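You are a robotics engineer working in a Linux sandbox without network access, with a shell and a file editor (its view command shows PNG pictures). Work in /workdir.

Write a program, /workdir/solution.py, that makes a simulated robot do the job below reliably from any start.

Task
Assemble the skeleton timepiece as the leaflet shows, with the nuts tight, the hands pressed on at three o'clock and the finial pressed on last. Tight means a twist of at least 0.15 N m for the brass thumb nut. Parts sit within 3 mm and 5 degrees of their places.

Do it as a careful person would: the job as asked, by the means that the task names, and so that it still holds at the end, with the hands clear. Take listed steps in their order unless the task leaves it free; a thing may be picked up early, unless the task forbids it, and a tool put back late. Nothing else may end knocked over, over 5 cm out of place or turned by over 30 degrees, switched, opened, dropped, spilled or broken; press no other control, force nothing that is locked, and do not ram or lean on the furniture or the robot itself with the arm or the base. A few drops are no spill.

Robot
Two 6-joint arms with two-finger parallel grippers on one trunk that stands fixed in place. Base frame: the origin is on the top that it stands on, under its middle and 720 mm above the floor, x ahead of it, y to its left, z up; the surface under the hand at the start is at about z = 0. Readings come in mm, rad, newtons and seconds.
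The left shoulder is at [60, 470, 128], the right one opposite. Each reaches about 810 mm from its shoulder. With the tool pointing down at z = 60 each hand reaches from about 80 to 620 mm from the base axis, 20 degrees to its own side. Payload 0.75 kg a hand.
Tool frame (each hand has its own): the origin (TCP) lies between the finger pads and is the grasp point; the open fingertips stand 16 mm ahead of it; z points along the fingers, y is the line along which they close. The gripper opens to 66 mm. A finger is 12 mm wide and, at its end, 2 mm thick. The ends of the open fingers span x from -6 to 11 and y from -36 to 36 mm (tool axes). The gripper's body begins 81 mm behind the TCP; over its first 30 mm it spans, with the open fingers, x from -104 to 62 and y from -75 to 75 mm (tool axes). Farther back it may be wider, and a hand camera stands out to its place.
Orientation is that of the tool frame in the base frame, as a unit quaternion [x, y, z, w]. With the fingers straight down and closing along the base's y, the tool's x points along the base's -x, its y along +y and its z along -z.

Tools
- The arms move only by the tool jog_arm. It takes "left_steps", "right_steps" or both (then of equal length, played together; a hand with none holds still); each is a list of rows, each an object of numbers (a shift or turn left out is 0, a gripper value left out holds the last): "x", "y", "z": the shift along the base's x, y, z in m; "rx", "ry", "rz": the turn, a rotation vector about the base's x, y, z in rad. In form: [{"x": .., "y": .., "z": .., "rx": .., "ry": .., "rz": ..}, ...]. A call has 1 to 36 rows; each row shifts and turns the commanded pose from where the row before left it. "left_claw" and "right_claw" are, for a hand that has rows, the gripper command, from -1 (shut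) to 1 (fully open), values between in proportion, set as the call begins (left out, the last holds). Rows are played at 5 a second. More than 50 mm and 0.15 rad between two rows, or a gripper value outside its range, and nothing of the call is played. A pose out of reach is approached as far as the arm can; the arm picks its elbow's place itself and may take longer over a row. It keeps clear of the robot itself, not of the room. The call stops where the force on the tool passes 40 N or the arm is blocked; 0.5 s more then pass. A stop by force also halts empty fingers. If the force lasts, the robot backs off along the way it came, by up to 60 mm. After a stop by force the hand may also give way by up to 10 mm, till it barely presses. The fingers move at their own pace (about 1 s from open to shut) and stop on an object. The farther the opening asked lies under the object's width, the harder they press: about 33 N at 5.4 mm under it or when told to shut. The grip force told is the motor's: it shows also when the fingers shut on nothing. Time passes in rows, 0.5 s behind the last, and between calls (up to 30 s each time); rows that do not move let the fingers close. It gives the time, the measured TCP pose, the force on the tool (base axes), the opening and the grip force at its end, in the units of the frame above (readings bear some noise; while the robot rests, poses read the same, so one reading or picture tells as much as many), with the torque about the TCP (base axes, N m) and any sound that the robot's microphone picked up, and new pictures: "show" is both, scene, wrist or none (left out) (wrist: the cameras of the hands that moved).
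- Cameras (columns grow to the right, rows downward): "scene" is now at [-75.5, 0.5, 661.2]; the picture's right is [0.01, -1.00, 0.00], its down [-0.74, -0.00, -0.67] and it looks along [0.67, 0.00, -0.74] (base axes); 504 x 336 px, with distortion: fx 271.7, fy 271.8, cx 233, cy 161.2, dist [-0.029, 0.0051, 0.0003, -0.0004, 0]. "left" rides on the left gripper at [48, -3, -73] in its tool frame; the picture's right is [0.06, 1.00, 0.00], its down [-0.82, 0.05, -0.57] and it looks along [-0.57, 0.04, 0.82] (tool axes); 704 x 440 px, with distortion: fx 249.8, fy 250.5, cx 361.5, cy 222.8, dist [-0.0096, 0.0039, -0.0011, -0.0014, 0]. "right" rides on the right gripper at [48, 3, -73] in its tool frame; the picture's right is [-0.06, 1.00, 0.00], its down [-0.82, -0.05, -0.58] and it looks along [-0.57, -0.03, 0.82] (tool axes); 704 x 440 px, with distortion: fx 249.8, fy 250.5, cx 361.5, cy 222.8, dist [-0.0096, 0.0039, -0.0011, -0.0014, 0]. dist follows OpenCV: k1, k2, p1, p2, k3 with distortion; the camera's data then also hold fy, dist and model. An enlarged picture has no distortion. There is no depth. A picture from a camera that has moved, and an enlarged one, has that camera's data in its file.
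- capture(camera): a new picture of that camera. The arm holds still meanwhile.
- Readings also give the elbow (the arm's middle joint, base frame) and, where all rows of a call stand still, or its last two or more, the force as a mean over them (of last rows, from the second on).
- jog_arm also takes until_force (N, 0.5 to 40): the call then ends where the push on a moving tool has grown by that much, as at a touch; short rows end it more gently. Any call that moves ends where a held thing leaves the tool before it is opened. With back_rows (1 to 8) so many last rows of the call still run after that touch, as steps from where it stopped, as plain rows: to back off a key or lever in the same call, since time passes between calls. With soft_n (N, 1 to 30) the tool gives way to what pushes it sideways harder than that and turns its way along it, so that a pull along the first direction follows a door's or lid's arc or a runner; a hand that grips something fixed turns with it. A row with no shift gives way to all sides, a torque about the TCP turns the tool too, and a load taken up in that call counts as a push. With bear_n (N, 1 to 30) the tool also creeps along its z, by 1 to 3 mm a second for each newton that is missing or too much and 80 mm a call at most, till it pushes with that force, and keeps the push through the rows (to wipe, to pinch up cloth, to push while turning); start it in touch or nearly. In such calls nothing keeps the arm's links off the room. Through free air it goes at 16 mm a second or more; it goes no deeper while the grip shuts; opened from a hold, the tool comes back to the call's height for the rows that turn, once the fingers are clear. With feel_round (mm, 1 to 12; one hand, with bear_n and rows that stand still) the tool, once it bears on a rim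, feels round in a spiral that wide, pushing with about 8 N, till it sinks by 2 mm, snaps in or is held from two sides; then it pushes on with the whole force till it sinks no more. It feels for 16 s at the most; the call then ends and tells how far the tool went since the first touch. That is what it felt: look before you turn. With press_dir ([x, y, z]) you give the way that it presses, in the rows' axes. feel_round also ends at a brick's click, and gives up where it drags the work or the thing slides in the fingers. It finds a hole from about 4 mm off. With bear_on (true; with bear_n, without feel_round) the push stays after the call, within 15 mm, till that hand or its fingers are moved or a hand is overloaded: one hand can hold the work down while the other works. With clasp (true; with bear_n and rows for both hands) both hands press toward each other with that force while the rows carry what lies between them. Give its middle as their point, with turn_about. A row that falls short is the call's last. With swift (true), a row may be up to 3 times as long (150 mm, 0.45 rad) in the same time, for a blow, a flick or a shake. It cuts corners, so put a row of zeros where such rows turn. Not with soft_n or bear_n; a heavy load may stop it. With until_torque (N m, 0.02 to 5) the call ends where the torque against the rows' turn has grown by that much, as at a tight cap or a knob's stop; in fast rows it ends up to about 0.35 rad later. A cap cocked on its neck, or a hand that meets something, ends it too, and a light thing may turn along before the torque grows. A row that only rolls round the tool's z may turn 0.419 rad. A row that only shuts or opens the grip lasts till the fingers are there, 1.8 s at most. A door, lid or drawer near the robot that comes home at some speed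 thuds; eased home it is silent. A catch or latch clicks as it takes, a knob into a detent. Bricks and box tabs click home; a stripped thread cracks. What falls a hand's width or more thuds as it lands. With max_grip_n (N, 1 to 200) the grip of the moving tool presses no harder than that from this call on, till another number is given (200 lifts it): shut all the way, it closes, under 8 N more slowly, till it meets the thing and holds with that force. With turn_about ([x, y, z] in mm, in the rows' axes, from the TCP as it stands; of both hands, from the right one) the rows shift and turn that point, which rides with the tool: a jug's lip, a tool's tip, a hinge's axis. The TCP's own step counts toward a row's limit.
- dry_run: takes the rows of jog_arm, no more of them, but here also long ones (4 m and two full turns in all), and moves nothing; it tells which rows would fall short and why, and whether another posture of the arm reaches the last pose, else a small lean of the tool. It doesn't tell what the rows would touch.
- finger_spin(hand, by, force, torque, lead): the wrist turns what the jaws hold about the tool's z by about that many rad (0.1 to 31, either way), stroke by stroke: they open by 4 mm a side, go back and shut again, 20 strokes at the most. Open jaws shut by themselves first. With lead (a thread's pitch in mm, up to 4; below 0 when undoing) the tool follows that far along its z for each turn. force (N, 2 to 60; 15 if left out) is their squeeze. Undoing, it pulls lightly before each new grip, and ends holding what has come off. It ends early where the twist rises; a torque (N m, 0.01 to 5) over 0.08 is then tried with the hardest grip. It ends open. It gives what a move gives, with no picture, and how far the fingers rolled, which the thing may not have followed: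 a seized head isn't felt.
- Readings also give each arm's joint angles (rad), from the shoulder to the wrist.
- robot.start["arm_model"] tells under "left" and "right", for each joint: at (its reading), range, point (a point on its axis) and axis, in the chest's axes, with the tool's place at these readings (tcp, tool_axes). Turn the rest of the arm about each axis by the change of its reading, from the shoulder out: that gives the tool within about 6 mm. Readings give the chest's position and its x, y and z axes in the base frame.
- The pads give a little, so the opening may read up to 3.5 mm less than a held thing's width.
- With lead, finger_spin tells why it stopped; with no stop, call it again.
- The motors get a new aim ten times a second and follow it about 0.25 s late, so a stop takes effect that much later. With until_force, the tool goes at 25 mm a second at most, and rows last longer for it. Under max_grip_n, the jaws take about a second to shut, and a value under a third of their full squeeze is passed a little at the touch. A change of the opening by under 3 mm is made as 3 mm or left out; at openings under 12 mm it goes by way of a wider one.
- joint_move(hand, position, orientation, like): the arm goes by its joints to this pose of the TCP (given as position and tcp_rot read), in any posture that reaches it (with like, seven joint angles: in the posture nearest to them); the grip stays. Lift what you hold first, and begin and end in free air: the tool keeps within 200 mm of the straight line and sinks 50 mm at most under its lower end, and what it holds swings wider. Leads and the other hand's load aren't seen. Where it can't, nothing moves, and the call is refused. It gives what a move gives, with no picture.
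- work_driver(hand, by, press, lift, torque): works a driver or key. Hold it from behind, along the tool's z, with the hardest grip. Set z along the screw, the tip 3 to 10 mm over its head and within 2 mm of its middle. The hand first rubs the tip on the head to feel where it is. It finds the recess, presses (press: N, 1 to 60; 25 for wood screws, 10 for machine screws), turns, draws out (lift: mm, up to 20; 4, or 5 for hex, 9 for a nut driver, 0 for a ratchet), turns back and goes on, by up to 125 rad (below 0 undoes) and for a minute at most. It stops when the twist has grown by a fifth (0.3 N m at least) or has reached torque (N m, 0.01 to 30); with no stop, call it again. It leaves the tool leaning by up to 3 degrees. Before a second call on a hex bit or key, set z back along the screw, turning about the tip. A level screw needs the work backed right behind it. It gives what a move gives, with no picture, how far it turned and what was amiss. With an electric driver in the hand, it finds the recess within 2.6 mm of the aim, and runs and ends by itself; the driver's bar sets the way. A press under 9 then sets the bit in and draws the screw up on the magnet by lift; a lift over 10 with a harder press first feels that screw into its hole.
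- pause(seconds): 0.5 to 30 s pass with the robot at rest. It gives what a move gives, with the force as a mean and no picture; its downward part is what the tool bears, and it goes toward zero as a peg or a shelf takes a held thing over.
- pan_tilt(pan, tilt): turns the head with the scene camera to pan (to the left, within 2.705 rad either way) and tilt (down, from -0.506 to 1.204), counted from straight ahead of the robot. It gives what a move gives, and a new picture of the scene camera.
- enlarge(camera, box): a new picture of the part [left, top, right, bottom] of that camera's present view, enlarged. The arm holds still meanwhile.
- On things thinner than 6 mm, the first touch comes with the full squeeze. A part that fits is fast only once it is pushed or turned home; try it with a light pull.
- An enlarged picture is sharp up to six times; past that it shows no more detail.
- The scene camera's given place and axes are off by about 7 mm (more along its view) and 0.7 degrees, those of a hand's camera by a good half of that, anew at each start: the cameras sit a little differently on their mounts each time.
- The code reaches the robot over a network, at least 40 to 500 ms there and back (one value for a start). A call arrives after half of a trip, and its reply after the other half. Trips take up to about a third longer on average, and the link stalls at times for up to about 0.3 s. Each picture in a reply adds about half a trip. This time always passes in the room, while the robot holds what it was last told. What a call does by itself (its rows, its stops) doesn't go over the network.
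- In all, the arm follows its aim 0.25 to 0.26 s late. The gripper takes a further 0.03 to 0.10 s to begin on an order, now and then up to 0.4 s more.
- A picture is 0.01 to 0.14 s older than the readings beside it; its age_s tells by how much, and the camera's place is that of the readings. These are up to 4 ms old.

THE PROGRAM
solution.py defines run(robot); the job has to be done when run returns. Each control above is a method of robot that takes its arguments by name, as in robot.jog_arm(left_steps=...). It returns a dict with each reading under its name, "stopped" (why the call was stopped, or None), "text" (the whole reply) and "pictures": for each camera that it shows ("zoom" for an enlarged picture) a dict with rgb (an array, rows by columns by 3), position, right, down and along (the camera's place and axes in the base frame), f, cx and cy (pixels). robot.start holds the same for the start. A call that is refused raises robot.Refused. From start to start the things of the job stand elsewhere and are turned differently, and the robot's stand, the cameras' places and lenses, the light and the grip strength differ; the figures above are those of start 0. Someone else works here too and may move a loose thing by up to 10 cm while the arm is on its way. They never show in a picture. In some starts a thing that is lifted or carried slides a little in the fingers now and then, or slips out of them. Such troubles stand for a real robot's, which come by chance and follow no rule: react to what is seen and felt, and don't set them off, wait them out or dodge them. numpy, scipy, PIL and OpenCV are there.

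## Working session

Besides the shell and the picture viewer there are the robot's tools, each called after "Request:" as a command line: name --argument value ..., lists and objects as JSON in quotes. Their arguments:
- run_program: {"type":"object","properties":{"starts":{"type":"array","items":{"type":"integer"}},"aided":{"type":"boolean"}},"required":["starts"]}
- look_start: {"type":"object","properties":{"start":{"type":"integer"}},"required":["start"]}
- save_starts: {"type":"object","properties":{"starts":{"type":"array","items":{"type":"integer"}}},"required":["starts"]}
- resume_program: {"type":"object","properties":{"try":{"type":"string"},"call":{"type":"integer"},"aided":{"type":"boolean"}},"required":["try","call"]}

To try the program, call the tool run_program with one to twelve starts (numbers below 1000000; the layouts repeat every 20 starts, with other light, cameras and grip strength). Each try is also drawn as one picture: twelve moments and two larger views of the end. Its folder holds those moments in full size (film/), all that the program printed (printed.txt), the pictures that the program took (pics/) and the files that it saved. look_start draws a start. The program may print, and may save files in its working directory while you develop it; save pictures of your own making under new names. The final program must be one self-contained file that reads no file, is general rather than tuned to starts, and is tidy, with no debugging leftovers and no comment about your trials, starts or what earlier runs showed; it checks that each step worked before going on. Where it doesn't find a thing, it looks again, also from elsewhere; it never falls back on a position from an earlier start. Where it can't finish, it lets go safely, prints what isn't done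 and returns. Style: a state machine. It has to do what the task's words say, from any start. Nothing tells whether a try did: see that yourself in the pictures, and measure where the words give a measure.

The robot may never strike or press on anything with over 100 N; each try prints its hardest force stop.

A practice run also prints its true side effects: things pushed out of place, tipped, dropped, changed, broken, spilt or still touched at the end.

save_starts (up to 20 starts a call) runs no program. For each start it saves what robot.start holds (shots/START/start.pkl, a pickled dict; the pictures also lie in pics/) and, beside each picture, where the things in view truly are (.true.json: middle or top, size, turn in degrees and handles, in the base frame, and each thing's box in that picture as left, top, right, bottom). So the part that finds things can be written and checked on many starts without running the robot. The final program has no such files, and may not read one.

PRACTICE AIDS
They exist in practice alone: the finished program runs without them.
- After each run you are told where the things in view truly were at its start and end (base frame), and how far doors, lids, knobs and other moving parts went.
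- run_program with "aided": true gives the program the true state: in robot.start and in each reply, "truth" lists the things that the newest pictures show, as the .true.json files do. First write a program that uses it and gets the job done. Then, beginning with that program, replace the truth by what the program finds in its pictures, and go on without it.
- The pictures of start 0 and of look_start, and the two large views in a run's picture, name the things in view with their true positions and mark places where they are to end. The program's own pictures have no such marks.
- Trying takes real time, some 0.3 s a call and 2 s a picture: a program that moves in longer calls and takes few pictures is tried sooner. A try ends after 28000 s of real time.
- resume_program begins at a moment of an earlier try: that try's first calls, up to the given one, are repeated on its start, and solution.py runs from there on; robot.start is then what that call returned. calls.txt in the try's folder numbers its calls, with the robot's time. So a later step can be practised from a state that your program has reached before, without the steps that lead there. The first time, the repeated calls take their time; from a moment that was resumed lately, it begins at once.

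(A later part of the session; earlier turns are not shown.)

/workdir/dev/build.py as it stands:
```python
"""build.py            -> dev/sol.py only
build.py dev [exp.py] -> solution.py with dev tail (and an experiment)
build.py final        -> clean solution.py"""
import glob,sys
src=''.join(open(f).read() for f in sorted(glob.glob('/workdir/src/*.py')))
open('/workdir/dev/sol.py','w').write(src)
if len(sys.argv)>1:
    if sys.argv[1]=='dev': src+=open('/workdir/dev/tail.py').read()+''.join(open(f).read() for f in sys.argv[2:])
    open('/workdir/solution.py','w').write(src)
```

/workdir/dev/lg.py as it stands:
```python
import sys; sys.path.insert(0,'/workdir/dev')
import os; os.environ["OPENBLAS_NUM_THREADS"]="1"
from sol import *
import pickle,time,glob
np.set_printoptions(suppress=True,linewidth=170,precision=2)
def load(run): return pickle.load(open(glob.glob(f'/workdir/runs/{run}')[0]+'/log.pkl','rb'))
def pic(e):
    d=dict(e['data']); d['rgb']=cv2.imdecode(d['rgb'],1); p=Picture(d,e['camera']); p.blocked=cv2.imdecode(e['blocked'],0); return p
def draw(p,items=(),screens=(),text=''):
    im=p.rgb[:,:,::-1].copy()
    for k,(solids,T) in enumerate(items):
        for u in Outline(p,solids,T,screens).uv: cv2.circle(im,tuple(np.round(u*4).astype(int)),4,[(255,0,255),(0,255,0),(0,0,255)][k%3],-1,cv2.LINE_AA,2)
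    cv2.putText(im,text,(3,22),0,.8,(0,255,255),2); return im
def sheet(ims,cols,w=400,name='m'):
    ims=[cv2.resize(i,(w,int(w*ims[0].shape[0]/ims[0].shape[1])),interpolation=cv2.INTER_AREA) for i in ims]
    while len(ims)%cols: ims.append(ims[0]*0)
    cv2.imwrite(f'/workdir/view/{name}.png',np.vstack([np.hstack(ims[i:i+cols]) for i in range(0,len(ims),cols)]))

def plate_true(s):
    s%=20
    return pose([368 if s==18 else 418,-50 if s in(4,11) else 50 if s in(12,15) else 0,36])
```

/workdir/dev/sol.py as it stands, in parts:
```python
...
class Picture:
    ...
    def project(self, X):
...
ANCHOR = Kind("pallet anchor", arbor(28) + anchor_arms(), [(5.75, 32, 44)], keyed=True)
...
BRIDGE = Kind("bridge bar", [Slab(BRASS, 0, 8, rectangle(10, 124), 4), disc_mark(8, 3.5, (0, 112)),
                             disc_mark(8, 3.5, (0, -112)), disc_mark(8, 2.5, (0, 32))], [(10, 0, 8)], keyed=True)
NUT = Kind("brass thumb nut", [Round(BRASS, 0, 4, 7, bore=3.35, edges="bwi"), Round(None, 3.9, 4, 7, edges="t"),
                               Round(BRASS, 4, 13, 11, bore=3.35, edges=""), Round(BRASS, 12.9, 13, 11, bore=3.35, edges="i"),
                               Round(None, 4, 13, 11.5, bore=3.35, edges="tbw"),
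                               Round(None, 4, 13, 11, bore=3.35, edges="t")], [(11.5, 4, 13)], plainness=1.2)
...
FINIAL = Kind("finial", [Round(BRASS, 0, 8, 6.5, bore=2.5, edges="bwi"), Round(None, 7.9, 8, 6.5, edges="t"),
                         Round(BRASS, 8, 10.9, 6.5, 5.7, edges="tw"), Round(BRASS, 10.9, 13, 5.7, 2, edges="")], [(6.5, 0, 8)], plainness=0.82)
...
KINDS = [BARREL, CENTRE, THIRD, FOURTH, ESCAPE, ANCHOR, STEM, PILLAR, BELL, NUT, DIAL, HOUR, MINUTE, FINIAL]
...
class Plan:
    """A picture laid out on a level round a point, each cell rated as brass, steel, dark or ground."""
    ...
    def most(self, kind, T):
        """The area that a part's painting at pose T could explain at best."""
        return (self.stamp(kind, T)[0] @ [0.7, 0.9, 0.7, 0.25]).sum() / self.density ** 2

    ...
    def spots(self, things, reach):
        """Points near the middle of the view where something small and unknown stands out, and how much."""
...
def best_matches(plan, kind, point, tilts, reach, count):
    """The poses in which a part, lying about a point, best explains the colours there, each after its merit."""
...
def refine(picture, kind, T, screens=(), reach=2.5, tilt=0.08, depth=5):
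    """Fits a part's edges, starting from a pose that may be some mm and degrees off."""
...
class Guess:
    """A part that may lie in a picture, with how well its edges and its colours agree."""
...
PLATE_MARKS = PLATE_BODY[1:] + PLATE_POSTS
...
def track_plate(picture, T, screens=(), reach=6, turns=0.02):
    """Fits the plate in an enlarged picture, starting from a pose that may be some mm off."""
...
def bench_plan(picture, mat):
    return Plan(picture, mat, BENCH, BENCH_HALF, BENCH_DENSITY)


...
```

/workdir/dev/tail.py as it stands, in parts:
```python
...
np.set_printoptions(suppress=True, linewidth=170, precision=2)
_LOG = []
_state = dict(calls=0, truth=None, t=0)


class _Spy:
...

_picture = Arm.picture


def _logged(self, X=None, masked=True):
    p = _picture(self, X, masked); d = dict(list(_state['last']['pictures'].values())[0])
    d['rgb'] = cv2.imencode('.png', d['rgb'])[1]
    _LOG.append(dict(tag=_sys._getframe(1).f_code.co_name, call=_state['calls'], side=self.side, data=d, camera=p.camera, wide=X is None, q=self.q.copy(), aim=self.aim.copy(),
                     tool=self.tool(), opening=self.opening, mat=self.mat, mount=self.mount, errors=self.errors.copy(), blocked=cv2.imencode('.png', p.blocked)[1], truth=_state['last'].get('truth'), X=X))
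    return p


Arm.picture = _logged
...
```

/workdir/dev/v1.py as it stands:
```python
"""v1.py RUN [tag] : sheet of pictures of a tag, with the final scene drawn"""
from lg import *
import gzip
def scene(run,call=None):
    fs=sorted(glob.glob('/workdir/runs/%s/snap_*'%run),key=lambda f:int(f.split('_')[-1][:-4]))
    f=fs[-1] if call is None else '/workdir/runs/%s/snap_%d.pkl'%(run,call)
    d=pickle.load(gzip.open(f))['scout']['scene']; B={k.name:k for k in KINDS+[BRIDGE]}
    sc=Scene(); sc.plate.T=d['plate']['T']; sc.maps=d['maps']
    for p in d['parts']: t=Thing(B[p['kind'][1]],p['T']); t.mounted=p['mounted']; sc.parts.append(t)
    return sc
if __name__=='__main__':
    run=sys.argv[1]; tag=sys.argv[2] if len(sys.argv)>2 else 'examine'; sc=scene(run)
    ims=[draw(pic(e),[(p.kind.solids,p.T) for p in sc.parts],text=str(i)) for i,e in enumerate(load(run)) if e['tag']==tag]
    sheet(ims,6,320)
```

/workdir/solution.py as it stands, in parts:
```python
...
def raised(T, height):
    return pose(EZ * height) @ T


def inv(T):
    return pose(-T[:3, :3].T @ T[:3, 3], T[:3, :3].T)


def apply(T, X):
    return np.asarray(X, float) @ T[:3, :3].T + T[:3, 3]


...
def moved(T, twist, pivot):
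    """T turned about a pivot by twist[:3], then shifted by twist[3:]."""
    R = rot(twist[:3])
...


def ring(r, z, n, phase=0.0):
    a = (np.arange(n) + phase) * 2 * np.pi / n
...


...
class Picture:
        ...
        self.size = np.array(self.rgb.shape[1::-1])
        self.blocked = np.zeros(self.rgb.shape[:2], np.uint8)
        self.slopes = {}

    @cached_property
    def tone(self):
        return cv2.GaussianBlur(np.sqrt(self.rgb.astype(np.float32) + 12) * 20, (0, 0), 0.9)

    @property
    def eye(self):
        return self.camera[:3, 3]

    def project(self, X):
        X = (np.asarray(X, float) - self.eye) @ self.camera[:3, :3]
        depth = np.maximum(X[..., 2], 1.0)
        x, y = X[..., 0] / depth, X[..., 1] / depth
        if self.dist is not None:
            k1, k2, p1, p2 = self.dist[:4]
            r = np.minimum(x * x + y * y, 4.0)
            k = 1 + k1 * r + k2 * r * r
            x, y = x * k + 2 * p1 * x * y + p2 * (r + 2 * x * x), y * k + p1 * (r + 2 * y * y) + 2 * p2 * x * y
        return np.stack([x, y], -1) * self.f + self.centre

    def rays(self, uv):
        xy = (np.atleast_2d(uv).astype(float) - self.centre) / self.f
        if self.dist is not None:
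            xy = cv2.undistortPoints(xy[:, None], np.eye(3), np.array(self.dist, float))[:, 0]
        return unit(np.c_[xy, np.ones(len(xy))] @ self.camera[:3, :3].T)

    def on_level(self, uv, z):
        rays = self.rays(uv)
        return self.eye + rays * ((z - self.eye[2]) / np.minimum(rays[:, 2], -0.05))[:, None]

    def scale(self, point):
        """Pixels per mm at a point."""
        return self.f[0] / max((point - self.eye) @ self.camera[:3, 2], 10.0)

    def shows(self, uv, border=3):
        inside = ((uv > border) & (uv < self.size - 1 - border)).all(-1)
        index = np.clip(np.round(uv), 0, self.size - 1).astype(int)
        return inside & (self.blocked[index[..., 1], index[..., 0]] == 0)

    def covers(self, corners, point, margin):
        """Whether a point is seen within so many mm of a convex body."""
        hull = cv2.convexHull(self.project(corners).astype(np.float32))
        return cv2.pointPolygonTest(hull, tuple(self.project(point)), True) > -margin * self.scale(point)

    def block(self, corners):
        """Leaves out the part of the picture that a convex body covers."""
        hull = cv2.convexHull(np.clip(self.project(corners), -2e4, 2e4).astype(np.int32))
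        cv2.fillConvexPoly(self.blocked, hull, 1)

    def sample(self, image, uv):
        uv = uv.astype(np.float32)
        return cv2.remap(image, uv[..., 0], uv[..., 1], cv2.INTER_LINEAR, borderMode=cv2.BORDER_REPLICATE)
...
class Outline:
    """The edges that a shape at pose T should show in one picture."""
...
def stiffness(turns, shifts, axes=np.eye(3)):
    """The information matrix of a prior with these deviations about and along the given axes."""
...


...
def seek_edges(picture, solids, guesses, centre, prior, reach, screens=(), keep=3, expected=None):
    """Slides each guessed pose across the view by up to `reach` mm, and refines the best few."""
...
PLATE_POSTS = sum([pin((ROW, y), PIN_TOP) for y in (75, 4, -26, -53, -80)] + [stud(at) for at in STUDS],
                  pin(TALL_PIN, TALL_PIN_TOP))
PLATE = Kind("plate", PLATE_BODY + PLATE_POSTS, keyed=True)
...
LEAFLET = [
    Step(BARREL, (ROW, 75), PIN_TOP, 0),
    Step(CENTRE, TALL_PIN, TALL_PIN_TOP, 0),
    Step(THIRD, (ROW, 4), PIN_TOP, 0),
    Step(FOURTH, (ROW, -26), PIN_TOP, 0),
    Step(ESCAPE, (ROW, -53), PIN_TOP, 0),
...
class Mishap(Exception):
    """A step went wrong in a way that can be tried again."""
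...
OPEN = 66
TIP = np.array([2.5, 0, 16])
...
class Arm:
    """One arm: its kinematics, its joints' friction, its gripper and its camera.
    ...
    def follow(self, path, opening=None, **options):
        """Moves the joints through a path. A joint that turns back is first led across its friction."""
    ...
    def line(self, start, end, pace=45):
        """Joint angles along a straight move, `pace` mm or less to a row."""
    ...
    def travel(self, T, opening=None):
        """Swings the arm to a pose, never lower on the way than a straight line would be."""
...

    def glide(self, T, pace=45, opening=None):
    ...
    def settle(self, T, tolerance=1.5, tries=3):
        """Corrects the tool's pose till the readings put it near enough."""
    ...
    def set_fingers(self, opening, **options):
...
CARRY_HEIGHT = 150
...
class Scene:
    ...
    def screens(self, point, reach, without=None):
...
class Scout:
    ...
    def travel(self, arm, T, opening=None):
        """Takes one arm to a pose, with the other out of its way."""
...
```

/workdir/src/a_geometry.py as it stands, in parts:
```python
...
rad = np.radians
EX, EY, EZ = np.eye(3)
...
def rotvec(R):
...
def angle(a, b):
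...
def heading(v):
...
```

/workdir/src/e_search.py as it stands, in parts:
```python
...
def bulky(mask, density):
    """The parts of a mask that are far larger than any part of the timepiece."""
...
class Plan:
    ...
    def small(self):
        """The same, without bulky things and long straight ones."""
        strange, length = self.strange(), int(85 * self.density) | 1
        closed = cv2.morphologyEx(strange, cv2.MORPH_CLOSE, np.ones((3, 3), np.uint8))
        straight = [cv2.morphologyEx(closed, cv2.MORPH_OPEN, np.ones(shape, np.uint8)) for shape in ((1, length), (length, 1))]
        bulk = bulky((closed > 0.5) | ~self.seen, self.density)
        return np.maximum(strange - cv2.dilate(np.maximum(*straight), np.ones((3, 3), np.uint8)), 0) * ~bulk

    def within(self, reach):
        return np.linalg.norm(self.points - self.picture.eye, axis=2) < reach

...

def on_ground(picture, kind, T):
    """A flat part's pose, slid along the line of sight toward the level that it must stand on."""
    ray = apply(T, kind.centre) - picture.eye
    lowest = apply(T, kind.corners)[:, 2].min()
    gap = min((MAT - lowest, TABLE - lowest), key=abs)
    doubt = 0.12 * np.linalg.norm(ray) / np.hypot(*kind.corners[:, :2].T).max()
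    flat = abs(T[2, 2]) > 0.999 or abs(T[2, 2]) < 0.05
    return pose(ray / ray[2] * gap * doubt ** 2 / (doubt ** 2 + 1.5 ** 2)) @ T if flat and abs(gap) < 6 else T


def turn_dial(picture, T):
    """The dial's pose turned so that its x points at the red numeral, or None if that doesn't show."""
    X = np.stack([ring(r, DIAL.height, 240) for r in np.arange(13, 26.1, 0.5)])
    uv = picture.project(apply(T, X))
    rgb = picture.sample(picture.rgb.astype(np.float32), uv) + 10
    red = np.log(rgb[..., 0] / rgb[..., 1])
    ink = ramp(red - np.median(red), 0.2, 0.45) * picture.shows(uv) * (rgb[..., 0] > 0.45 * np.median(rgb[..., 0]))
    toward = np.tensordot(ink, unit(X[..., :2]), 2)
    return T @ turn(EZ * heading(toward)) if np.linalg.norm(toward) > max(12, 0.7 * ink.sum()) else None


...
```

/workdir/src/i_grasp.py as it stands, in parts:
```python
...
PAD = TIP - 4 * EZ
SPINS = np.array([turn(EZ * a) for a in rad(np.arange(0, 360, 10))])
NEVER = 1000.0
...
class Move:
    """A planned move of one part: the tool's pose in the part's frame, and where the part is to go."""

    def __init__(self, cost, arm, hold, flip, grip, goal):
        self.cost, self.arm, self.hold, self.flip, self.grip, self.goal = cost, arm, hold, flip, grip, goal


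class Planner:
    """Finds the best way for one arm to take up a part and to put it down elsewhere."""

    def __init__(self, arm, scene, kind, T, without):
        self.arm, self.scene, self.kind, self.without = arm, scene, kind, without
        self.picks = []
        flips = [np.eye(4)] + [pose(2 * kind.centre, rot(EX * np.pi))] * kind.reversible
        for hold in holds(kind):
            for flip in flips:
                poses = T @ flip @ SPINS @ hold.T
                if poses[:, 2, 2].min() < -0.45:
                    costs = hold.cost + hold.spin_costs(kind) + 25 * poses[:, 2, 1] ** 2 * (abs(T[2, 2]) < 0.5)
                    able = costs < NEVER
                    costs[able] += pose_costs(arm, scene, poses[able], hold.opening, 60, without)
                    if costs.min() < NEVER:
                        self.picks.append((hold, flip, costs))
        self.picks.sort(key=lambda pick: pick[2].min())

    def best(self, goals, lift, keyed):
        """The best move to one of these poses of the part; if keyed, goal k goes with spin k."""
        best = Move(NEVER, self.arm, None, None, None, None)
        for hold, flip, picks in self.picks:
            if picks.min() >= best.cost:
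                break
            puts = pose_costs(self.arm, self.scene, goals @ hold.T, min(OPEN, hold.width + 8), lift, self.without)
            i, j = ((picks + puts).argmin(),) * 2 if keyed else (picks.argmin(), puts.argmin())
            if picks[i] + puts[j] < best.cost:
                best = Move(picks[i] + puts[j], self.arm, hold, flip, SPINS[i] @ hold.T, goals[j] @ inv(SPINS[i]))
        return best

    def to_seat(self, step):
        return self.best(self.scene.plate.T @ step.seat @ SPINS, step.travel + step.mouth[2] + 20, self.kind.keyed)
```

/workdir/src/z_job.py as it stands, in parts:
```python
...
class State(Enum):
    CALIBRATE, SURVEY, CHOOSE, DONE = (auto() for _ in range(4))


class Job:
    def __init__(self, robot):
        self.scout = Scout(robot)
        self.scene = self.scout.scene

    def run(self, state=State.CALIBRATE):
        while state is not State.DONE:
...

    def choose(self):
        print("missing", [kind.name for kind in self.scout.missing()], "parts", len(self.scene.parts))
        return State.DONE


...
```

View /workdir/view/m.png

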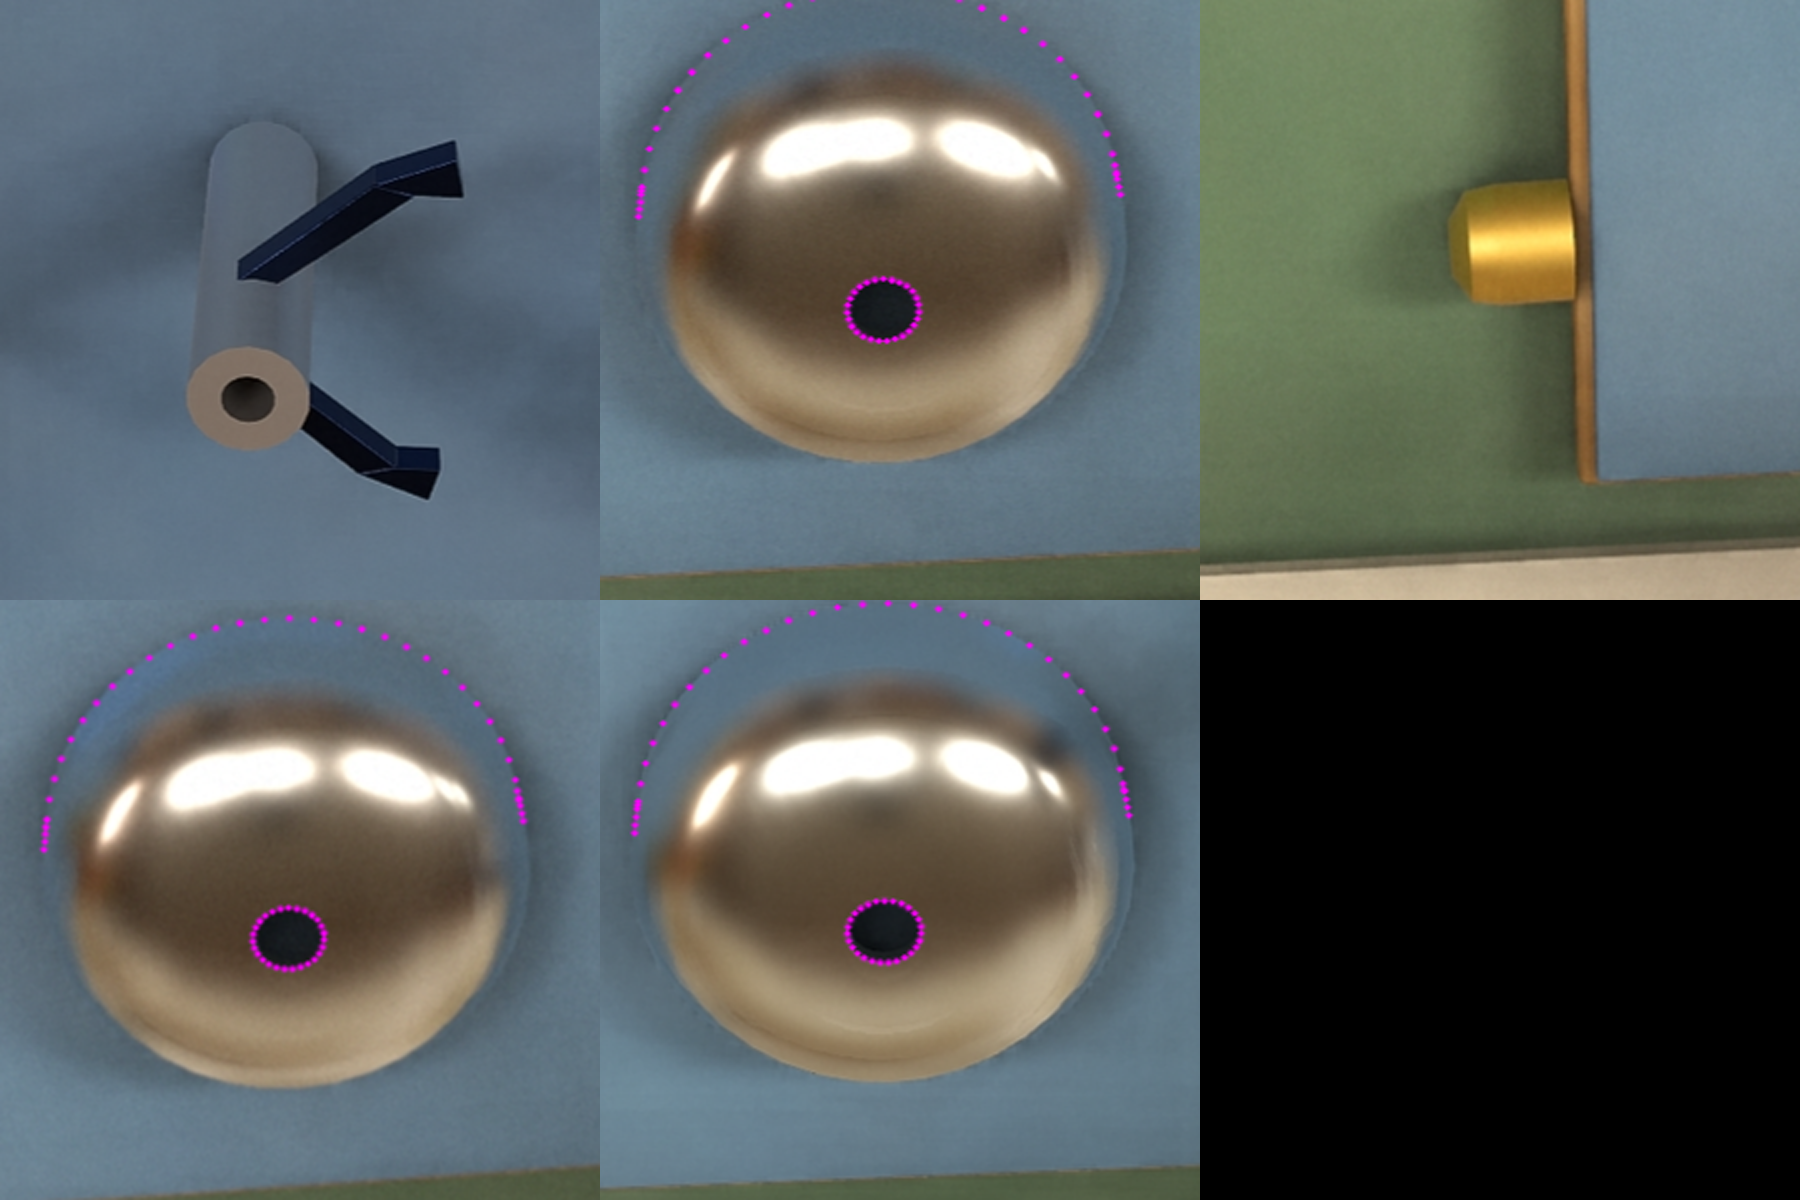

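```bash
cd /workdir/dev && cat > t4.py <<'EOF'
from v1 import *
NAME={'short hour pointer':'hour hand','long minute pointer':'minute hand','brass finial':'finial'}
def truths(L):
    out=[]
    for e in L:
        for t in e['truth'] or []:
            n=NAME.get(t['name'],t['name'])
            if n in [k.name for k in KINDS+[BRIDGE]] and not any(o[0]==n and np.linalg.norm(o[1]-t['centre'])<3 for o in out): out.append((n,np.array(t['centre']),t['tilt'],t['yaw']))
    return out
if __name__=='__main__':
  for d in sorted(glob.glob('/workdir/runs/%s_start*'%sys.argv[1])):
    run=d.split('/')[-1]; L=load(run); T=truths(L); sc=scene(run); print('==',run,sc.plate.T[:3,3],np.degrees(heading(sc.plate.T[:3,0])).round(2))
    used=set(); errs=[]
    for p in sc.parts:
        k=p.kind; m=p.middle
        i=min(range(len(T)),key=lambda i:np.linalg.norm(T[i][1]-m)); t=T[i]; tilt=np.degrees(angle(p.T[:3,2],EZ))
        if k.reversible: tilt=min(tilt,180-tilt); tt=min(t[2],180-t[2])
        else: tt=t[2]
        if t[0]!=k.name or np.linalg.norm(t[1]-m)>8 or abs(tilt-tt)>6: print('  BAD',k.name,m.round(),round(tilt),'true',t)
        else: errs.append(np.r_[m-t[1],m[1]])
        if t[0]==k.name: used.add(i)
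    errs=np.array(errs); print('  missed',[T[i] for i in range(len(T)) if i not in used])
    for s in (1,-1): e=errs[errs[:,3]*s>0,:3]; print('  err mean',np.mean(e,0),'sd',np.std(e,0))
EOF
python t4.py 013; cat > t14.py <<'EOF'
from v1 import *
run=sys.argv[1]; L=load(run); ims=[]; P=scene(run).plate.T
for i,e in enumerate(L):
    if e['tag']=='sight_plate' and not e['wide']:
        p=pic(e); f=track_plate(p,P,reach=12); print(i,e['side'],'%.2f'%f.support,f.T[:3,3],np.degrees(rotvec(f.T)),np.degrees(e['errors'][:9]),e['errors'][9:]); ims.append(draw(p,[(PLATE_MARKS,f.T)],text=str(i)))
sheet(ims,4,480)
EOF
python t14.py 013_start2
```

```text
== 013_start1 [420.82  -0.71  36.  ] 0.13
  BAD minute hand [ 371. -259.   11.] 0 true ('minute hand', array([ 368., -248.,   15.]), 0, -4.0)
  BAD brass thumb nut [ 497. -394.    9.] 88 true ('finial', array([ 499., -397.,    6.]), 87, -179.0)
  missed [('pallet anchor', array([331., 197.,  32.]), 0, -90.0), ('bell stem', array([514., -77.,  35.]), 0, 4.0), ('brass thumb nut', array([ 331., -242.,   17.]), 0, 33.0), ('finial', array([ 499., -397.,    6.]), 87, -179.0)]
  err mean [ 1.06 -0.1   0.14] sd [0.74 0.27 1.51]
  err mean [ 2.57 -0.06 -2.46] sd [0.91 1.66 1.4 ]
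== 013_start2 [423.26   4.84  36.  ] 0.71
  BAD pallet anchor [341. 214.  32.] 0 true ('pallet anchor', array([335., 205.,  32.]), 0, 50.0)
  BAD brass thumb nut [ 279. -175.   16.] 0 true ('brass thumb nut', array([ 269., -177.,   17.]), 0, 93.0)
  BAD brass thumb nut [ 333. -282.   15.] 0 true ('brass thumb nut', array([ 321., -284.,   17.]), 0, 169.0)
  BAD brass thumb nut [ 329. -328.   15.] 0 true ('brass thumb nut', array([ 316., -330.,   17.]), 0, -90.0)
  BAD hour hand [ 385. -188.   11.] 0 true ('hour hand', array([ 369., -195.,   15.]), 0, -143.0)
  BAD steel bell [ 492. -265.   19.] 0 true ('steel bell', array([ 481., -270.,   20.]), 0, -90.0)
  BAD minute hand [ 448. -328.   10.] 0 true ('minute hand', array([ 424., -329.,   15.]), 0, 73.0)
  BAD finial [ 481. -318.   19.] 0 true ('finial', array([ 471., -323.,   17.]), 0, 154.0)
  BAD clock face [ 394. -392.   15.] 27 true ('clock face', array([ 382., -395.,   15.]), 27, -86.0)
  missed [('bell stem', array([ 511., -161.,   35.]), 0, -55.0)]
  err mean [ 2.18  4.33 -0.59] sd [1.75 0.64 1.27]
  err mean [5.56 1.98 1.79] sd [0. 0. 0.]
== 013_start3 [424.15  -0.01  36.  ] -0.21
  BAD pallet anchor [355. 195.  31.] 0 true ('pallet anchor', array([346., 191.,  32.]), 0, 37.0)
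  BAD minute hand [ 510. -397.    5.] 0 true ('minute hand', array([ 501., -404.,    5.]), 0, 143.0)
  missed []
  err mean [ 2.64  0.52 -0.11] sd [1.27 1.14 1.12]
  err mean [ 3.15 -0.66 -0.22] sd [1.13 1.63 1.59]
3 left 0.48 [411.04   5.19  33.85] [-0.16  1.19  2.04] [0. 0. 0. 0. 0. 0. 0. 0. 0.] [0. 0. 0.]
5 left 0.80 [421.63   8.6   34.71] [0.44 1.   1.9 ] [ 0.04  0.05  0.08 -1.63  0.16 -0.54 -0.02 -0.03  0.01] [-0.    0.   -0.01]
7 left 0.81 [422.77   2.38  35.73] [-0.04 -0.02  0.32] [ 0.21 -0.16  0.46 -1.37 -1.04 -2.16 -0.17  0.09  0.04] [-0.38 -0.24  0.48]
9 left 0.71 [420.58   1.84  36.65] [0.16 0.16 0.44] [ 0.25 -0.21  0.55 -1.39 -1.08 -2.12 -0.16  0.1   0.04] [-0.57 -0.61  0.33]
11 left 0.85 [422.37   2.49  36.07] [-0.28 -0.24  0.19] [ 0.28 -0.21  0.59 -1.42 -1.1  -2.13 -0.13  0.08  0.04] [-0.68 -0.44  0.26]
13 left 0.84 [420.74   4.5   36.28] [0.05 0.5  0.42] [ 0.24 -0.59  1.19 -1.52 -1.19 -1.93 -0.06  0.05  0.03] [-0.53 -0.08  0.18]
17 right 0.19 [411.27  10.9   36.32] [-0.19  0.12  1.  ] [0. 0. 0. 0. 0. 0. 0. 0. 0.] [0. 0. 0.]
19 right 0.80 [420.63   4.63  33.44] [-0.42  0.18  0.6 ] [ 1.62  0.72 -0.53 -1.38 -2.87  5.23  0.01 -0.12  0.1 ] [0.03 0.28 0.12]
21 right 0.76 [422.57   5.67  34.78] [-0.13  0.35  0.82] [ 1.22  0.8  -0.76 -0.98 -3.11  4.68  0.18 -0.21  0.09] [ 0.14  0.66 -0.14]
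23 right 0.77 [423.79   7.34  36.24] [ 0.17 -0.19  0.86] [ 1.14  0.83 -0.79 -0.87 -3.34  4.48  0.31 -0.12  0.08] [-0.09  0.63 -0.18]
25 right 0.79 [425.2    5.97  35.03] [ 0.35 -0.23  0.83] [ 1.    0.9  -0.97 -0.73 -3.21  4.25  0.35 -0.08  0.07] [-0.19  0.96  0.3 ]
27 right 0.80 [424.13   3.97  36.72] [-0.18  0.08  0.52] [ 1.21  0.29 -0.05 -0.9  -3.39  4.74  0.31 -0.14  0.09] [0.17 0.49 0.04]
```

```bash
cd /workdir/dev && cat > t15.py <<'EOF'
from v1 import *
ims=[]
for run in ('013_start1','013_start2'):
    L=load(run); sc=scene(run); W=[e for e in L if e['tag']=='sweep' and e['side']=='right']
    for e in W[1:4]:
        p=pic(e); plan=bench_plan(p,e['mat']); im=p.rgb[:,:,::-1].copy()
        for s,k in plan.spots([sc.plate]+[q for q in sc.parts if q.kind is BRIDGE],385):
            u=p.project(s).astype(int); cv2.circle(im,tuple(u),8,(0,0,255),1); cv2.putText(im,'%.1f'%k,tuple(u+8),0,.5,(0,255,255),1)
        ims.append(im)
sheet(ims,3,640)
L=load('013_start1'); sc=scene('013_start1')
for i,K in ((39,ANCHOR),(61,FINIAL),(61,NUT)):
    e=L[i]; pt=e['X'].mean(0); p=pic(e); plan=Plan(p,e['mat'],pt,75,1.25)
    for tilts in ([0],rad(np.arange(20,161,20))):
        for area,T in best_matches(plan,K,pt,tilts,min(30,10+K.radius),3 if len(tilts)>1 else 1):
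            g=Guess(plan,K,T,[],0 if len(tilts)==1 else .08); print(i,K.name,round(area),round(area/plan.most(K,T),2),round(np.degrees(angle(T[:3,2],EZ))),'->',round(g.trust,2),round(refine(p,K,g.T).support,2),round(np.degrees(angle(g.T[:3,2],EZ))),g.T[:3,3])
EOF
python t15.py
```

```text
39 pallet anchor 254 0.33 0 -> 0.0 0.86 0 [332.94 190.24   9.58]
39 pallet anchor 273 0.41 164 -> 0.31 0.43 166 [333.91 190.26  52.47]
39 pallet anchor 286 0.44 48 -> 0.26 0.32 47 [357.11 188.41  16.91]
39 pallet anchor 224 0.42 143 -> 0.33 0.44 146 [339.22 189.81  43.46]
61 finial 105 0.57 0 -> 0.55 0.44 0 [ 500.39 -395.45   -2.4 ]
61 finial 132 0.72 62 -> 0.57 0.55 63 [ 500.13 -390.99    5.22]
61 finial 128 0.69 76 -> 0.53 0.55 79 [ 499.94 -399.36    6.17]
61 finial 128 0.68 47 -> 0.38 0.41 41 [ 495.77 -400.53   11.2 ]
61 brass thumb nut 13 0.03 0 -> 0.0 0.42 0 [ 498.87 -397.5     2.48]
61 brass thumb nut 116 0.38 66 -> 0.25 0.35 66 [ 494.15 -391.63    7.98]
61 brass thumb nut 120 0.4 111 -> 0.33 0.44 111 [ 492.54 -390.61   23.62]
61 brass thumb nut 120 0.4 86 -> 0.74 1.1 88 [ 497.26 -400.68    8.91]
```

View /workdir/view/m.png

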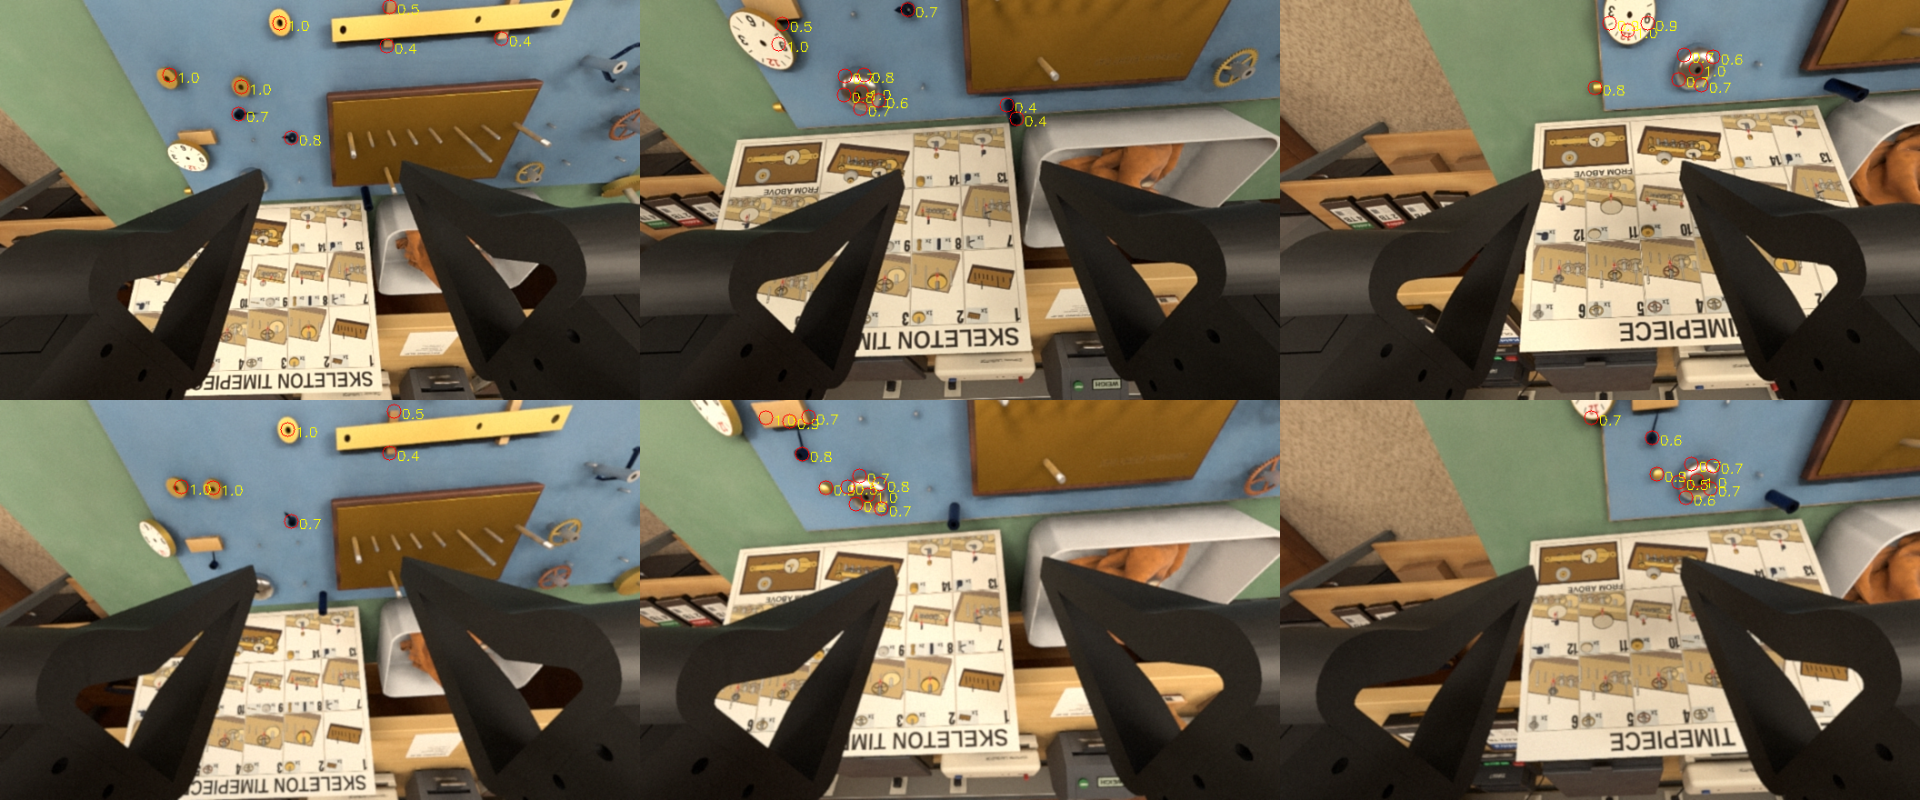

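```bash
cd /workdir && python - <<'EOF'
s=open('src/e_search.py').read()
old=s[s.index('        closed = cv2.morphologyEx(strange'):s.index('    def within(self')]
new='''        closed = cv2.morphologyEx(strange, cv2.MORPH_CLOSE, np.ones((3, 3), np.uint8))
        slight = ~bulky((closed > 0.5) | ~self.seen, self.density)
        straight = [cv2.morphologyEx(closed * slight, cv2.MORPH_OPEN, np.ones(shape, np.uint8)) for shape in ((1, length), (length, 1))]
        return np.maximum(strange - cv2.dilate(np.maximum(*straight), np.ones((3, 3), np.uint8)), 0) * slight

'''
s=s.replace(old,new)
s=s[:s.index('def on_ground(')]+s[s.index('def turn_dial('):]
open('src/e_search.py','w').write(s)

s=open('src/i_grasp.py').read()
s=s.replace('''    def __init__(self, cost, arm, hold, flip, grip, goal):
        self.cost, self.arm, self.hold, self.flip, self.grip, self.goal = cost, arm, hold, flip, grip, goal
''','''    def __init__(self, cost, arm, part, hold=None, flip=None, grip=None, goal=None):
        self.cost, self.arm, self.part, self.hold, self.flip, self.grip, self.goal = cost, arm, part, hold, flip, grip, goal
''')
s=s.replace('''    def __init__(self, arm, scene, kind, T, without):
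        self.arm, self.scene, self.kind, self.without = arm, scene, kind, without
        self.picks = []
''','''    def __init__(self, arm, scene, part, T):
        self.arm, self.scene, self.part = arm, scene, part
        self.picks, kind = [], part.kind
''')
s=s.replace("hold.opening, 60, without)","hold.opening, 60, part)")
s=s.replace("Move(NEVER, self.arm, None, None, None, None)","Move(NEVER, self.arm, self.part)")
s=s.replace("lift, self.without)","lift, self.part)")
s=s.replace("self.arm, hold, flip, SPINS","self.arm, self.part, hold, flip, SPINS")
s=s.replace("self.kind.keyed)","step.kind.keyed)")
open('src/i_grasp.py','w').write(s)

s=open('dev/build.py').read()
s=s.replace("    open('/workdir/solution.py'","    else: src=''.join(l for l in src.splitlines(True) if not l.rstrip().endswith('#dev'))\n    open('/workdir/solution.py'")
open('dev/build.py','w').write(s)
s=open('dev/tail.py').read()
s=s.replace("_picture = Arm.picture\n",'''_picture = Arm.picture


def trace(*a):
    print('#%d' % _state['calls'], *['%.2f' % v if isinstance(v, float) else np.round(v, 1) if isinstance(v, np.ndarray) else v for v in a])


def mark(*items):
    """Notes shapes to draw on the newest logged picture."""
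    _LOG[-1].setdefault('marks', []).extend((k.name, T.copy()) for k, T in items)
''')
open('dev/tail.py','w').write(s)
EOF
cat > src/k_handle.py <<'EOF'
# ----------------------------------------------------------- handling a part

def surroundings(T, kind, margin):
    """Points round a part, for an enlarged picture to take in."""
    return (apply(T, kind.corners)[:, None] + margin * np.vstack([np.eye(3), -np.eye(3)])).reshape(-1, 3)


class Handling:
    """One arm carrying out one planned move of a part."""

    def __init__(self, scout, move):
        self.scout, self.scene = scout, scout.scene
        self.arm, self.part, self.kind, self.hold, self.goal = move.arm, move.part, move.part.kind, move.hold, move.goal
        self.part.T = self.part.T @ move.flip
        self.grip = move.grip

    def aloft(self, T):
        """A pose of the tool, raised till neither it nor the part could meet anything."""
        lowest = min(apply(T @ inv(self.grip), self.kind.corners)[:, 2].min(), apply(T, TIP)[2])
        return raised(T, max(CARRY_HEIGHT - lowest, 0))

    # Taking up

    def find_part(self, reach):
        """Finds the lying part anew, from where the hand is."""
        part = self.part
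        picture = self.arm.picture(surroundings(part.T, self.kind, reach + 4))
        flat = abs(part.T[2, 2]) > 0.999
        fit = refine(picture, self.kind, part.T, self.scene.screens(part.middle, 60, part), reach, 0.01 if flat else 0.06, reach / 2)
        trace('find', fit.support, fit.T[:3, 3], fit.T[:3, 3] - part.T[:3, 3], np.degrees(angle(fit.T[:3, 2], EZ))); mark((self.kind, fit.T))  #dev
        if fit.support < 0.45 * self.kind.plainness:
            return False
        part.T = fit.T
        return True

    def reach_for(self):
        """Brings the open fingers round the part; False if it is no longer there."""
        arm, part = self.arm, self.part
        self.scout.travel(arm, self.aloft(part.T @ self.grip), self.hold.opening)
        tip = apply(part.T @ self.grip, TIP)[2]
        for lift, reach in (max(80 - tip, 40), 14), (apply(part.T, self.kind.corners)[:, 2].max() + 8 - tip, 4):
            arm.glide(raised(part.T @ self.grip, lift))
            if not self.find_part(reach):
                return False
        arm.settle(raised(part.T @ self.grip, lift))
        trace('above', (inv(raised(part.T @ self.grip, lift)) @ arm.tool())[:3, 3])  #dev
        arm.glide(part.T @ self.grip, 10)
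        trace('at', (inv(part.T @ self.grip) @ arm.tool())[:3, 3], arm.force)  #dev
        arm.settle(part.T @ self.grip, 1.0)
        trace('at', (inv(part.T @ self.grip) @ arm.tool())[:3, 3], arm.force)  #dev
        return True

    def take_up(self):
        arm = self.arm
        arm.set_fingers(0)
        trace('shut', arm.opening, self.hold.width, (inv(self.part.T @ self.grip) @ arm.tool())[:3, 3], arm.force)  #dev
        if not -4.5 < arm.opening - self.hold.width < 2.5:
            raise Mishap("the fingers did not close on the part")
        arm.follow(arm.line(arm.tool(), raised(arm.tool(), 30), 12) + arm.line(raised(arm.tool(), 30), self.aloft(arm.tool())))
        self.see_held(arm.picture(surroundings(arm.tool() @ inv(self.grip), self.kind, 8)), 4)

    def see_held(self, picture, reach, screens=()):
        """Finds how the part sits in the fingers."""
        tool = self.arm.tool()
        T = tool @ inv(self.grip)
        centre = apply(self.grip, PAD)
        prior = stiffness([0.03, 0.06, 0.03], [1.5, 1.0, 1.5], tool[:3, :3])
        guesses = [moved(T, np.r_[a * tool[:3, 1], 0, 0, 0], apply(T, centre)) for a in (-0.08, 0, 0.08)]
        fit = seek_edges(picture, self.kind.solids, guesses, centre, prior, reach, screens, expected=T)
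        change = inv(tool) @ fit.T @ inv(T) @ tool  #dev
        trace('held', fit.support, 'pad', apply(change, PAD) - PAD, 'turn', np.degrees(rotvec(change)), 'opening', self.arm.opening); mark((self.kind, fit.T))  #dev
        if fit.support < 0.35 * self.kind.plainness:
            raise Mishap("the part is not seen in the fingers")
        self.part.T, self.grip = fit.T, inv(fit.T) @ tool

    # Putting on a post

    def over(self, step, gap):
        """The tool's pose that holds the part's mouth so far above the post's tip."""
        return raised(self.goal, step.travel + gap) @ self.grip

    def sight_post(self, step, reach):
        """Sees plate and part in one picture; gives the part's mouth relative to the post's tip."""
        arm = self.arm
        tip = apply(self.plate, step.tip)
        self.part.T = arm.tool() @ inv(self.grip)
        picture = arm.picture(np.vstack([tip + ring(55, -25, 8), apply(self.part.T, step.mouth + ring(30, 15, 8))]))
        shift = self.plate @ inv(self.scene.plate.T)
        mounted = [(part.kind.solids, shift @ part.T) for part in self.scene.parts if part.mounted]
        self.see_held(picture, 2, mounted + [(PLATE_POSTS, self.plate)])
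        fit = track_plate(picture, self.plate, mounted + [(self.kind.solids, self.part.T)], reach)
        trace('plate', fit.support, fit.count, apply(fit.T, step.tip) - tip, np.degrees(rotvec(fit.T))); mark((PLATE, fit.T))  #dev
        if fit.support < 0.45:
            raise Mishap("the plate is not where it was")
        self.goal, self.plate = fit.T @ inv(self.plate) @ self.goal, fit.T
        offset = apply(inv(self.plate) @ self.part.T, step.mouth) - step.tip
        trace('offset', offset, 'tilt', np.degrees(rotvec(inv(self.goal) @ self.part.T)), arm.force)  #dev
        return offset

    def align(self, step):
        arm, self.plate = self.arm, self.scene.plate.T
        self.scout.travel(arm, self.aloft(self.over(step, 25)))
        arm.glide(self.over(step, 22))
        self.sight_post(step, 8)
        for gap in (10, 5, 3, 3, 3):
            arm.glide(self.over(step, gap), 10)
            offset = self.sight_post(step, 3)
            if gap < 4 and np.hypot(*offset[:2]) < 0.6:
                break

    def insert(self, step):
        arm = self.arm
        arm.glide(self.over(step, -7), 3)
        offset = self.sight_post(step, 3)
        if offset[2] > -3:
            raise Mishap("the part did not go on its post")
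        arm.glide(self.over(step, 1 - step.travel), 6)
        self.sight_post(step, 3)

    def let_go(self):
        arm = self.arm
        arm.set_fingers(min(OPEN, self.hold.width + 8))
        arm.follow(arm.line(arm.tool(), raised(arm.tool(), 25), 12))


EOF
python - <<'EOF'
s=open('/workdir/src/z_job.py').read()
s=s.replace("CALIBRATE, SURVEY, CHOOSE, DONE = (auto() for _ in range(4))","CALIBRATE, SURVEY, CHOOSE, PICK, ALIGN, INSERT, RELEASE, DONE = (auto() for _ in range(8))")
s=s.replace("        self.scene = self.scout.scene\n","        self.scene = self.scout.scene\n        self.done = 0\n")
s=s[:s.index("    def choose(self):")]+'''    @property
    def step(self):
        return LEAFLET[self.done]

    def choose(self):
        if self.done == STOP: return State.DONE  #dev
        parts = [part for part in self.scene.parts if part.kind is self.step.kind and not part.mounted]
        moves = [Planner(arm, self.scene, part, part.T).to_seat(self.step) for arm in self.scout.arms for part in parts]
        move = min(moves, key=lambda move: move.cost)
        trace('==', self.step.kind.name, move.arm.side, 'cost', move.cost, 'pitch', round(np.degrees(move.hold.pitch)), 'h', apply(move.hold.T, PAD)[2])  #dev
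        self.handling = Handling(self.scout, move)
        return State.PICK

    def pick(self):
        if not self.handling.reach_for():
            raise Mishap("gone")
        self.handling.take_up()
        return State.ALIGN

    def align(self):
        self.handling.align(self.step)
        return State.INSERT

    def insert(self):
        self.handling.insert(self.step)
        return State.RELEASE

    def release(self):
        handling = self.handling
        handling.let_go()
        handling.part.T, handling.part.mounted = self.scene.plate.T @ inv(handling.plate) @ handling.goal, True
        handling.arm.glide(handling.aloft(handling.arm.tool()))
        self.done += 1
        return State.CHOOSE


def run(robot):
    Job(robot).run()
'''
open('/workdir/src/z_job.py','w').write(s)
s=open('/workdir/dev/tail.py').read()
s=s.replace("_LOG = []\n","_LOG = []\nSTOP = int(open('/workdir/dev/stop.txt').read())\nJob._defaults = dict(done=0)\n")
open('/workdir/dev/tail.py','w').write(s)
EOF
cat > dev/v2.py <<'EOF'
"""v2.py RUN first last [cols width]: logged pictures between two call numbers, with their marks"""
from lg import *
B={k.name:k for k in KINDS+[BRIDGE,PLATE]}
L=load(sys.argv[1]); a,b=int(sys.argv[2]),int(sys.argv[3]); ims=[]
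for e in L:
    if a<=e['call']<=b:
        M=e.get('marks',[]); p=pic(e); im=p.rgb[:,:,::-1].copy()
        if max(im.shape)<900: im=cv2.resize(im,None,fx=1,fy=1)
        for k,(n,T) in enumerate(M):
            for u in Outline(p,PLATE_MARKS if n=='plate' else B[n].solids,T,[(B[m].solids,U) for m,U in M if m!=n]).uv: cv2.circle(im,tuple(np.round(u*4).astype(int)),4,[(255,0,255),(0,255,0),(0,0,255)][k%3],-1,cv2.LINE_AA,2)
        cv2.putText(im,'%d %s'%(e['call'],e['tag']),(3,22),0,.8,(0,255,255),2); ims.append(im)
cols=int(sys.argv[4]) if len(sys.argv)>4 else 3
sheet(ims,cols,int(sys.argv[5]) if len(sys.argv)>5 else 1900//cols)
EOF
echo 1 > dev/stop.txt; cat runs/013_start3/snaps.txt; echo "013_start3 123" > dev/resume.txt; python dev/build.py dev && python -c "import solution"
```

```text
123 choose 
```

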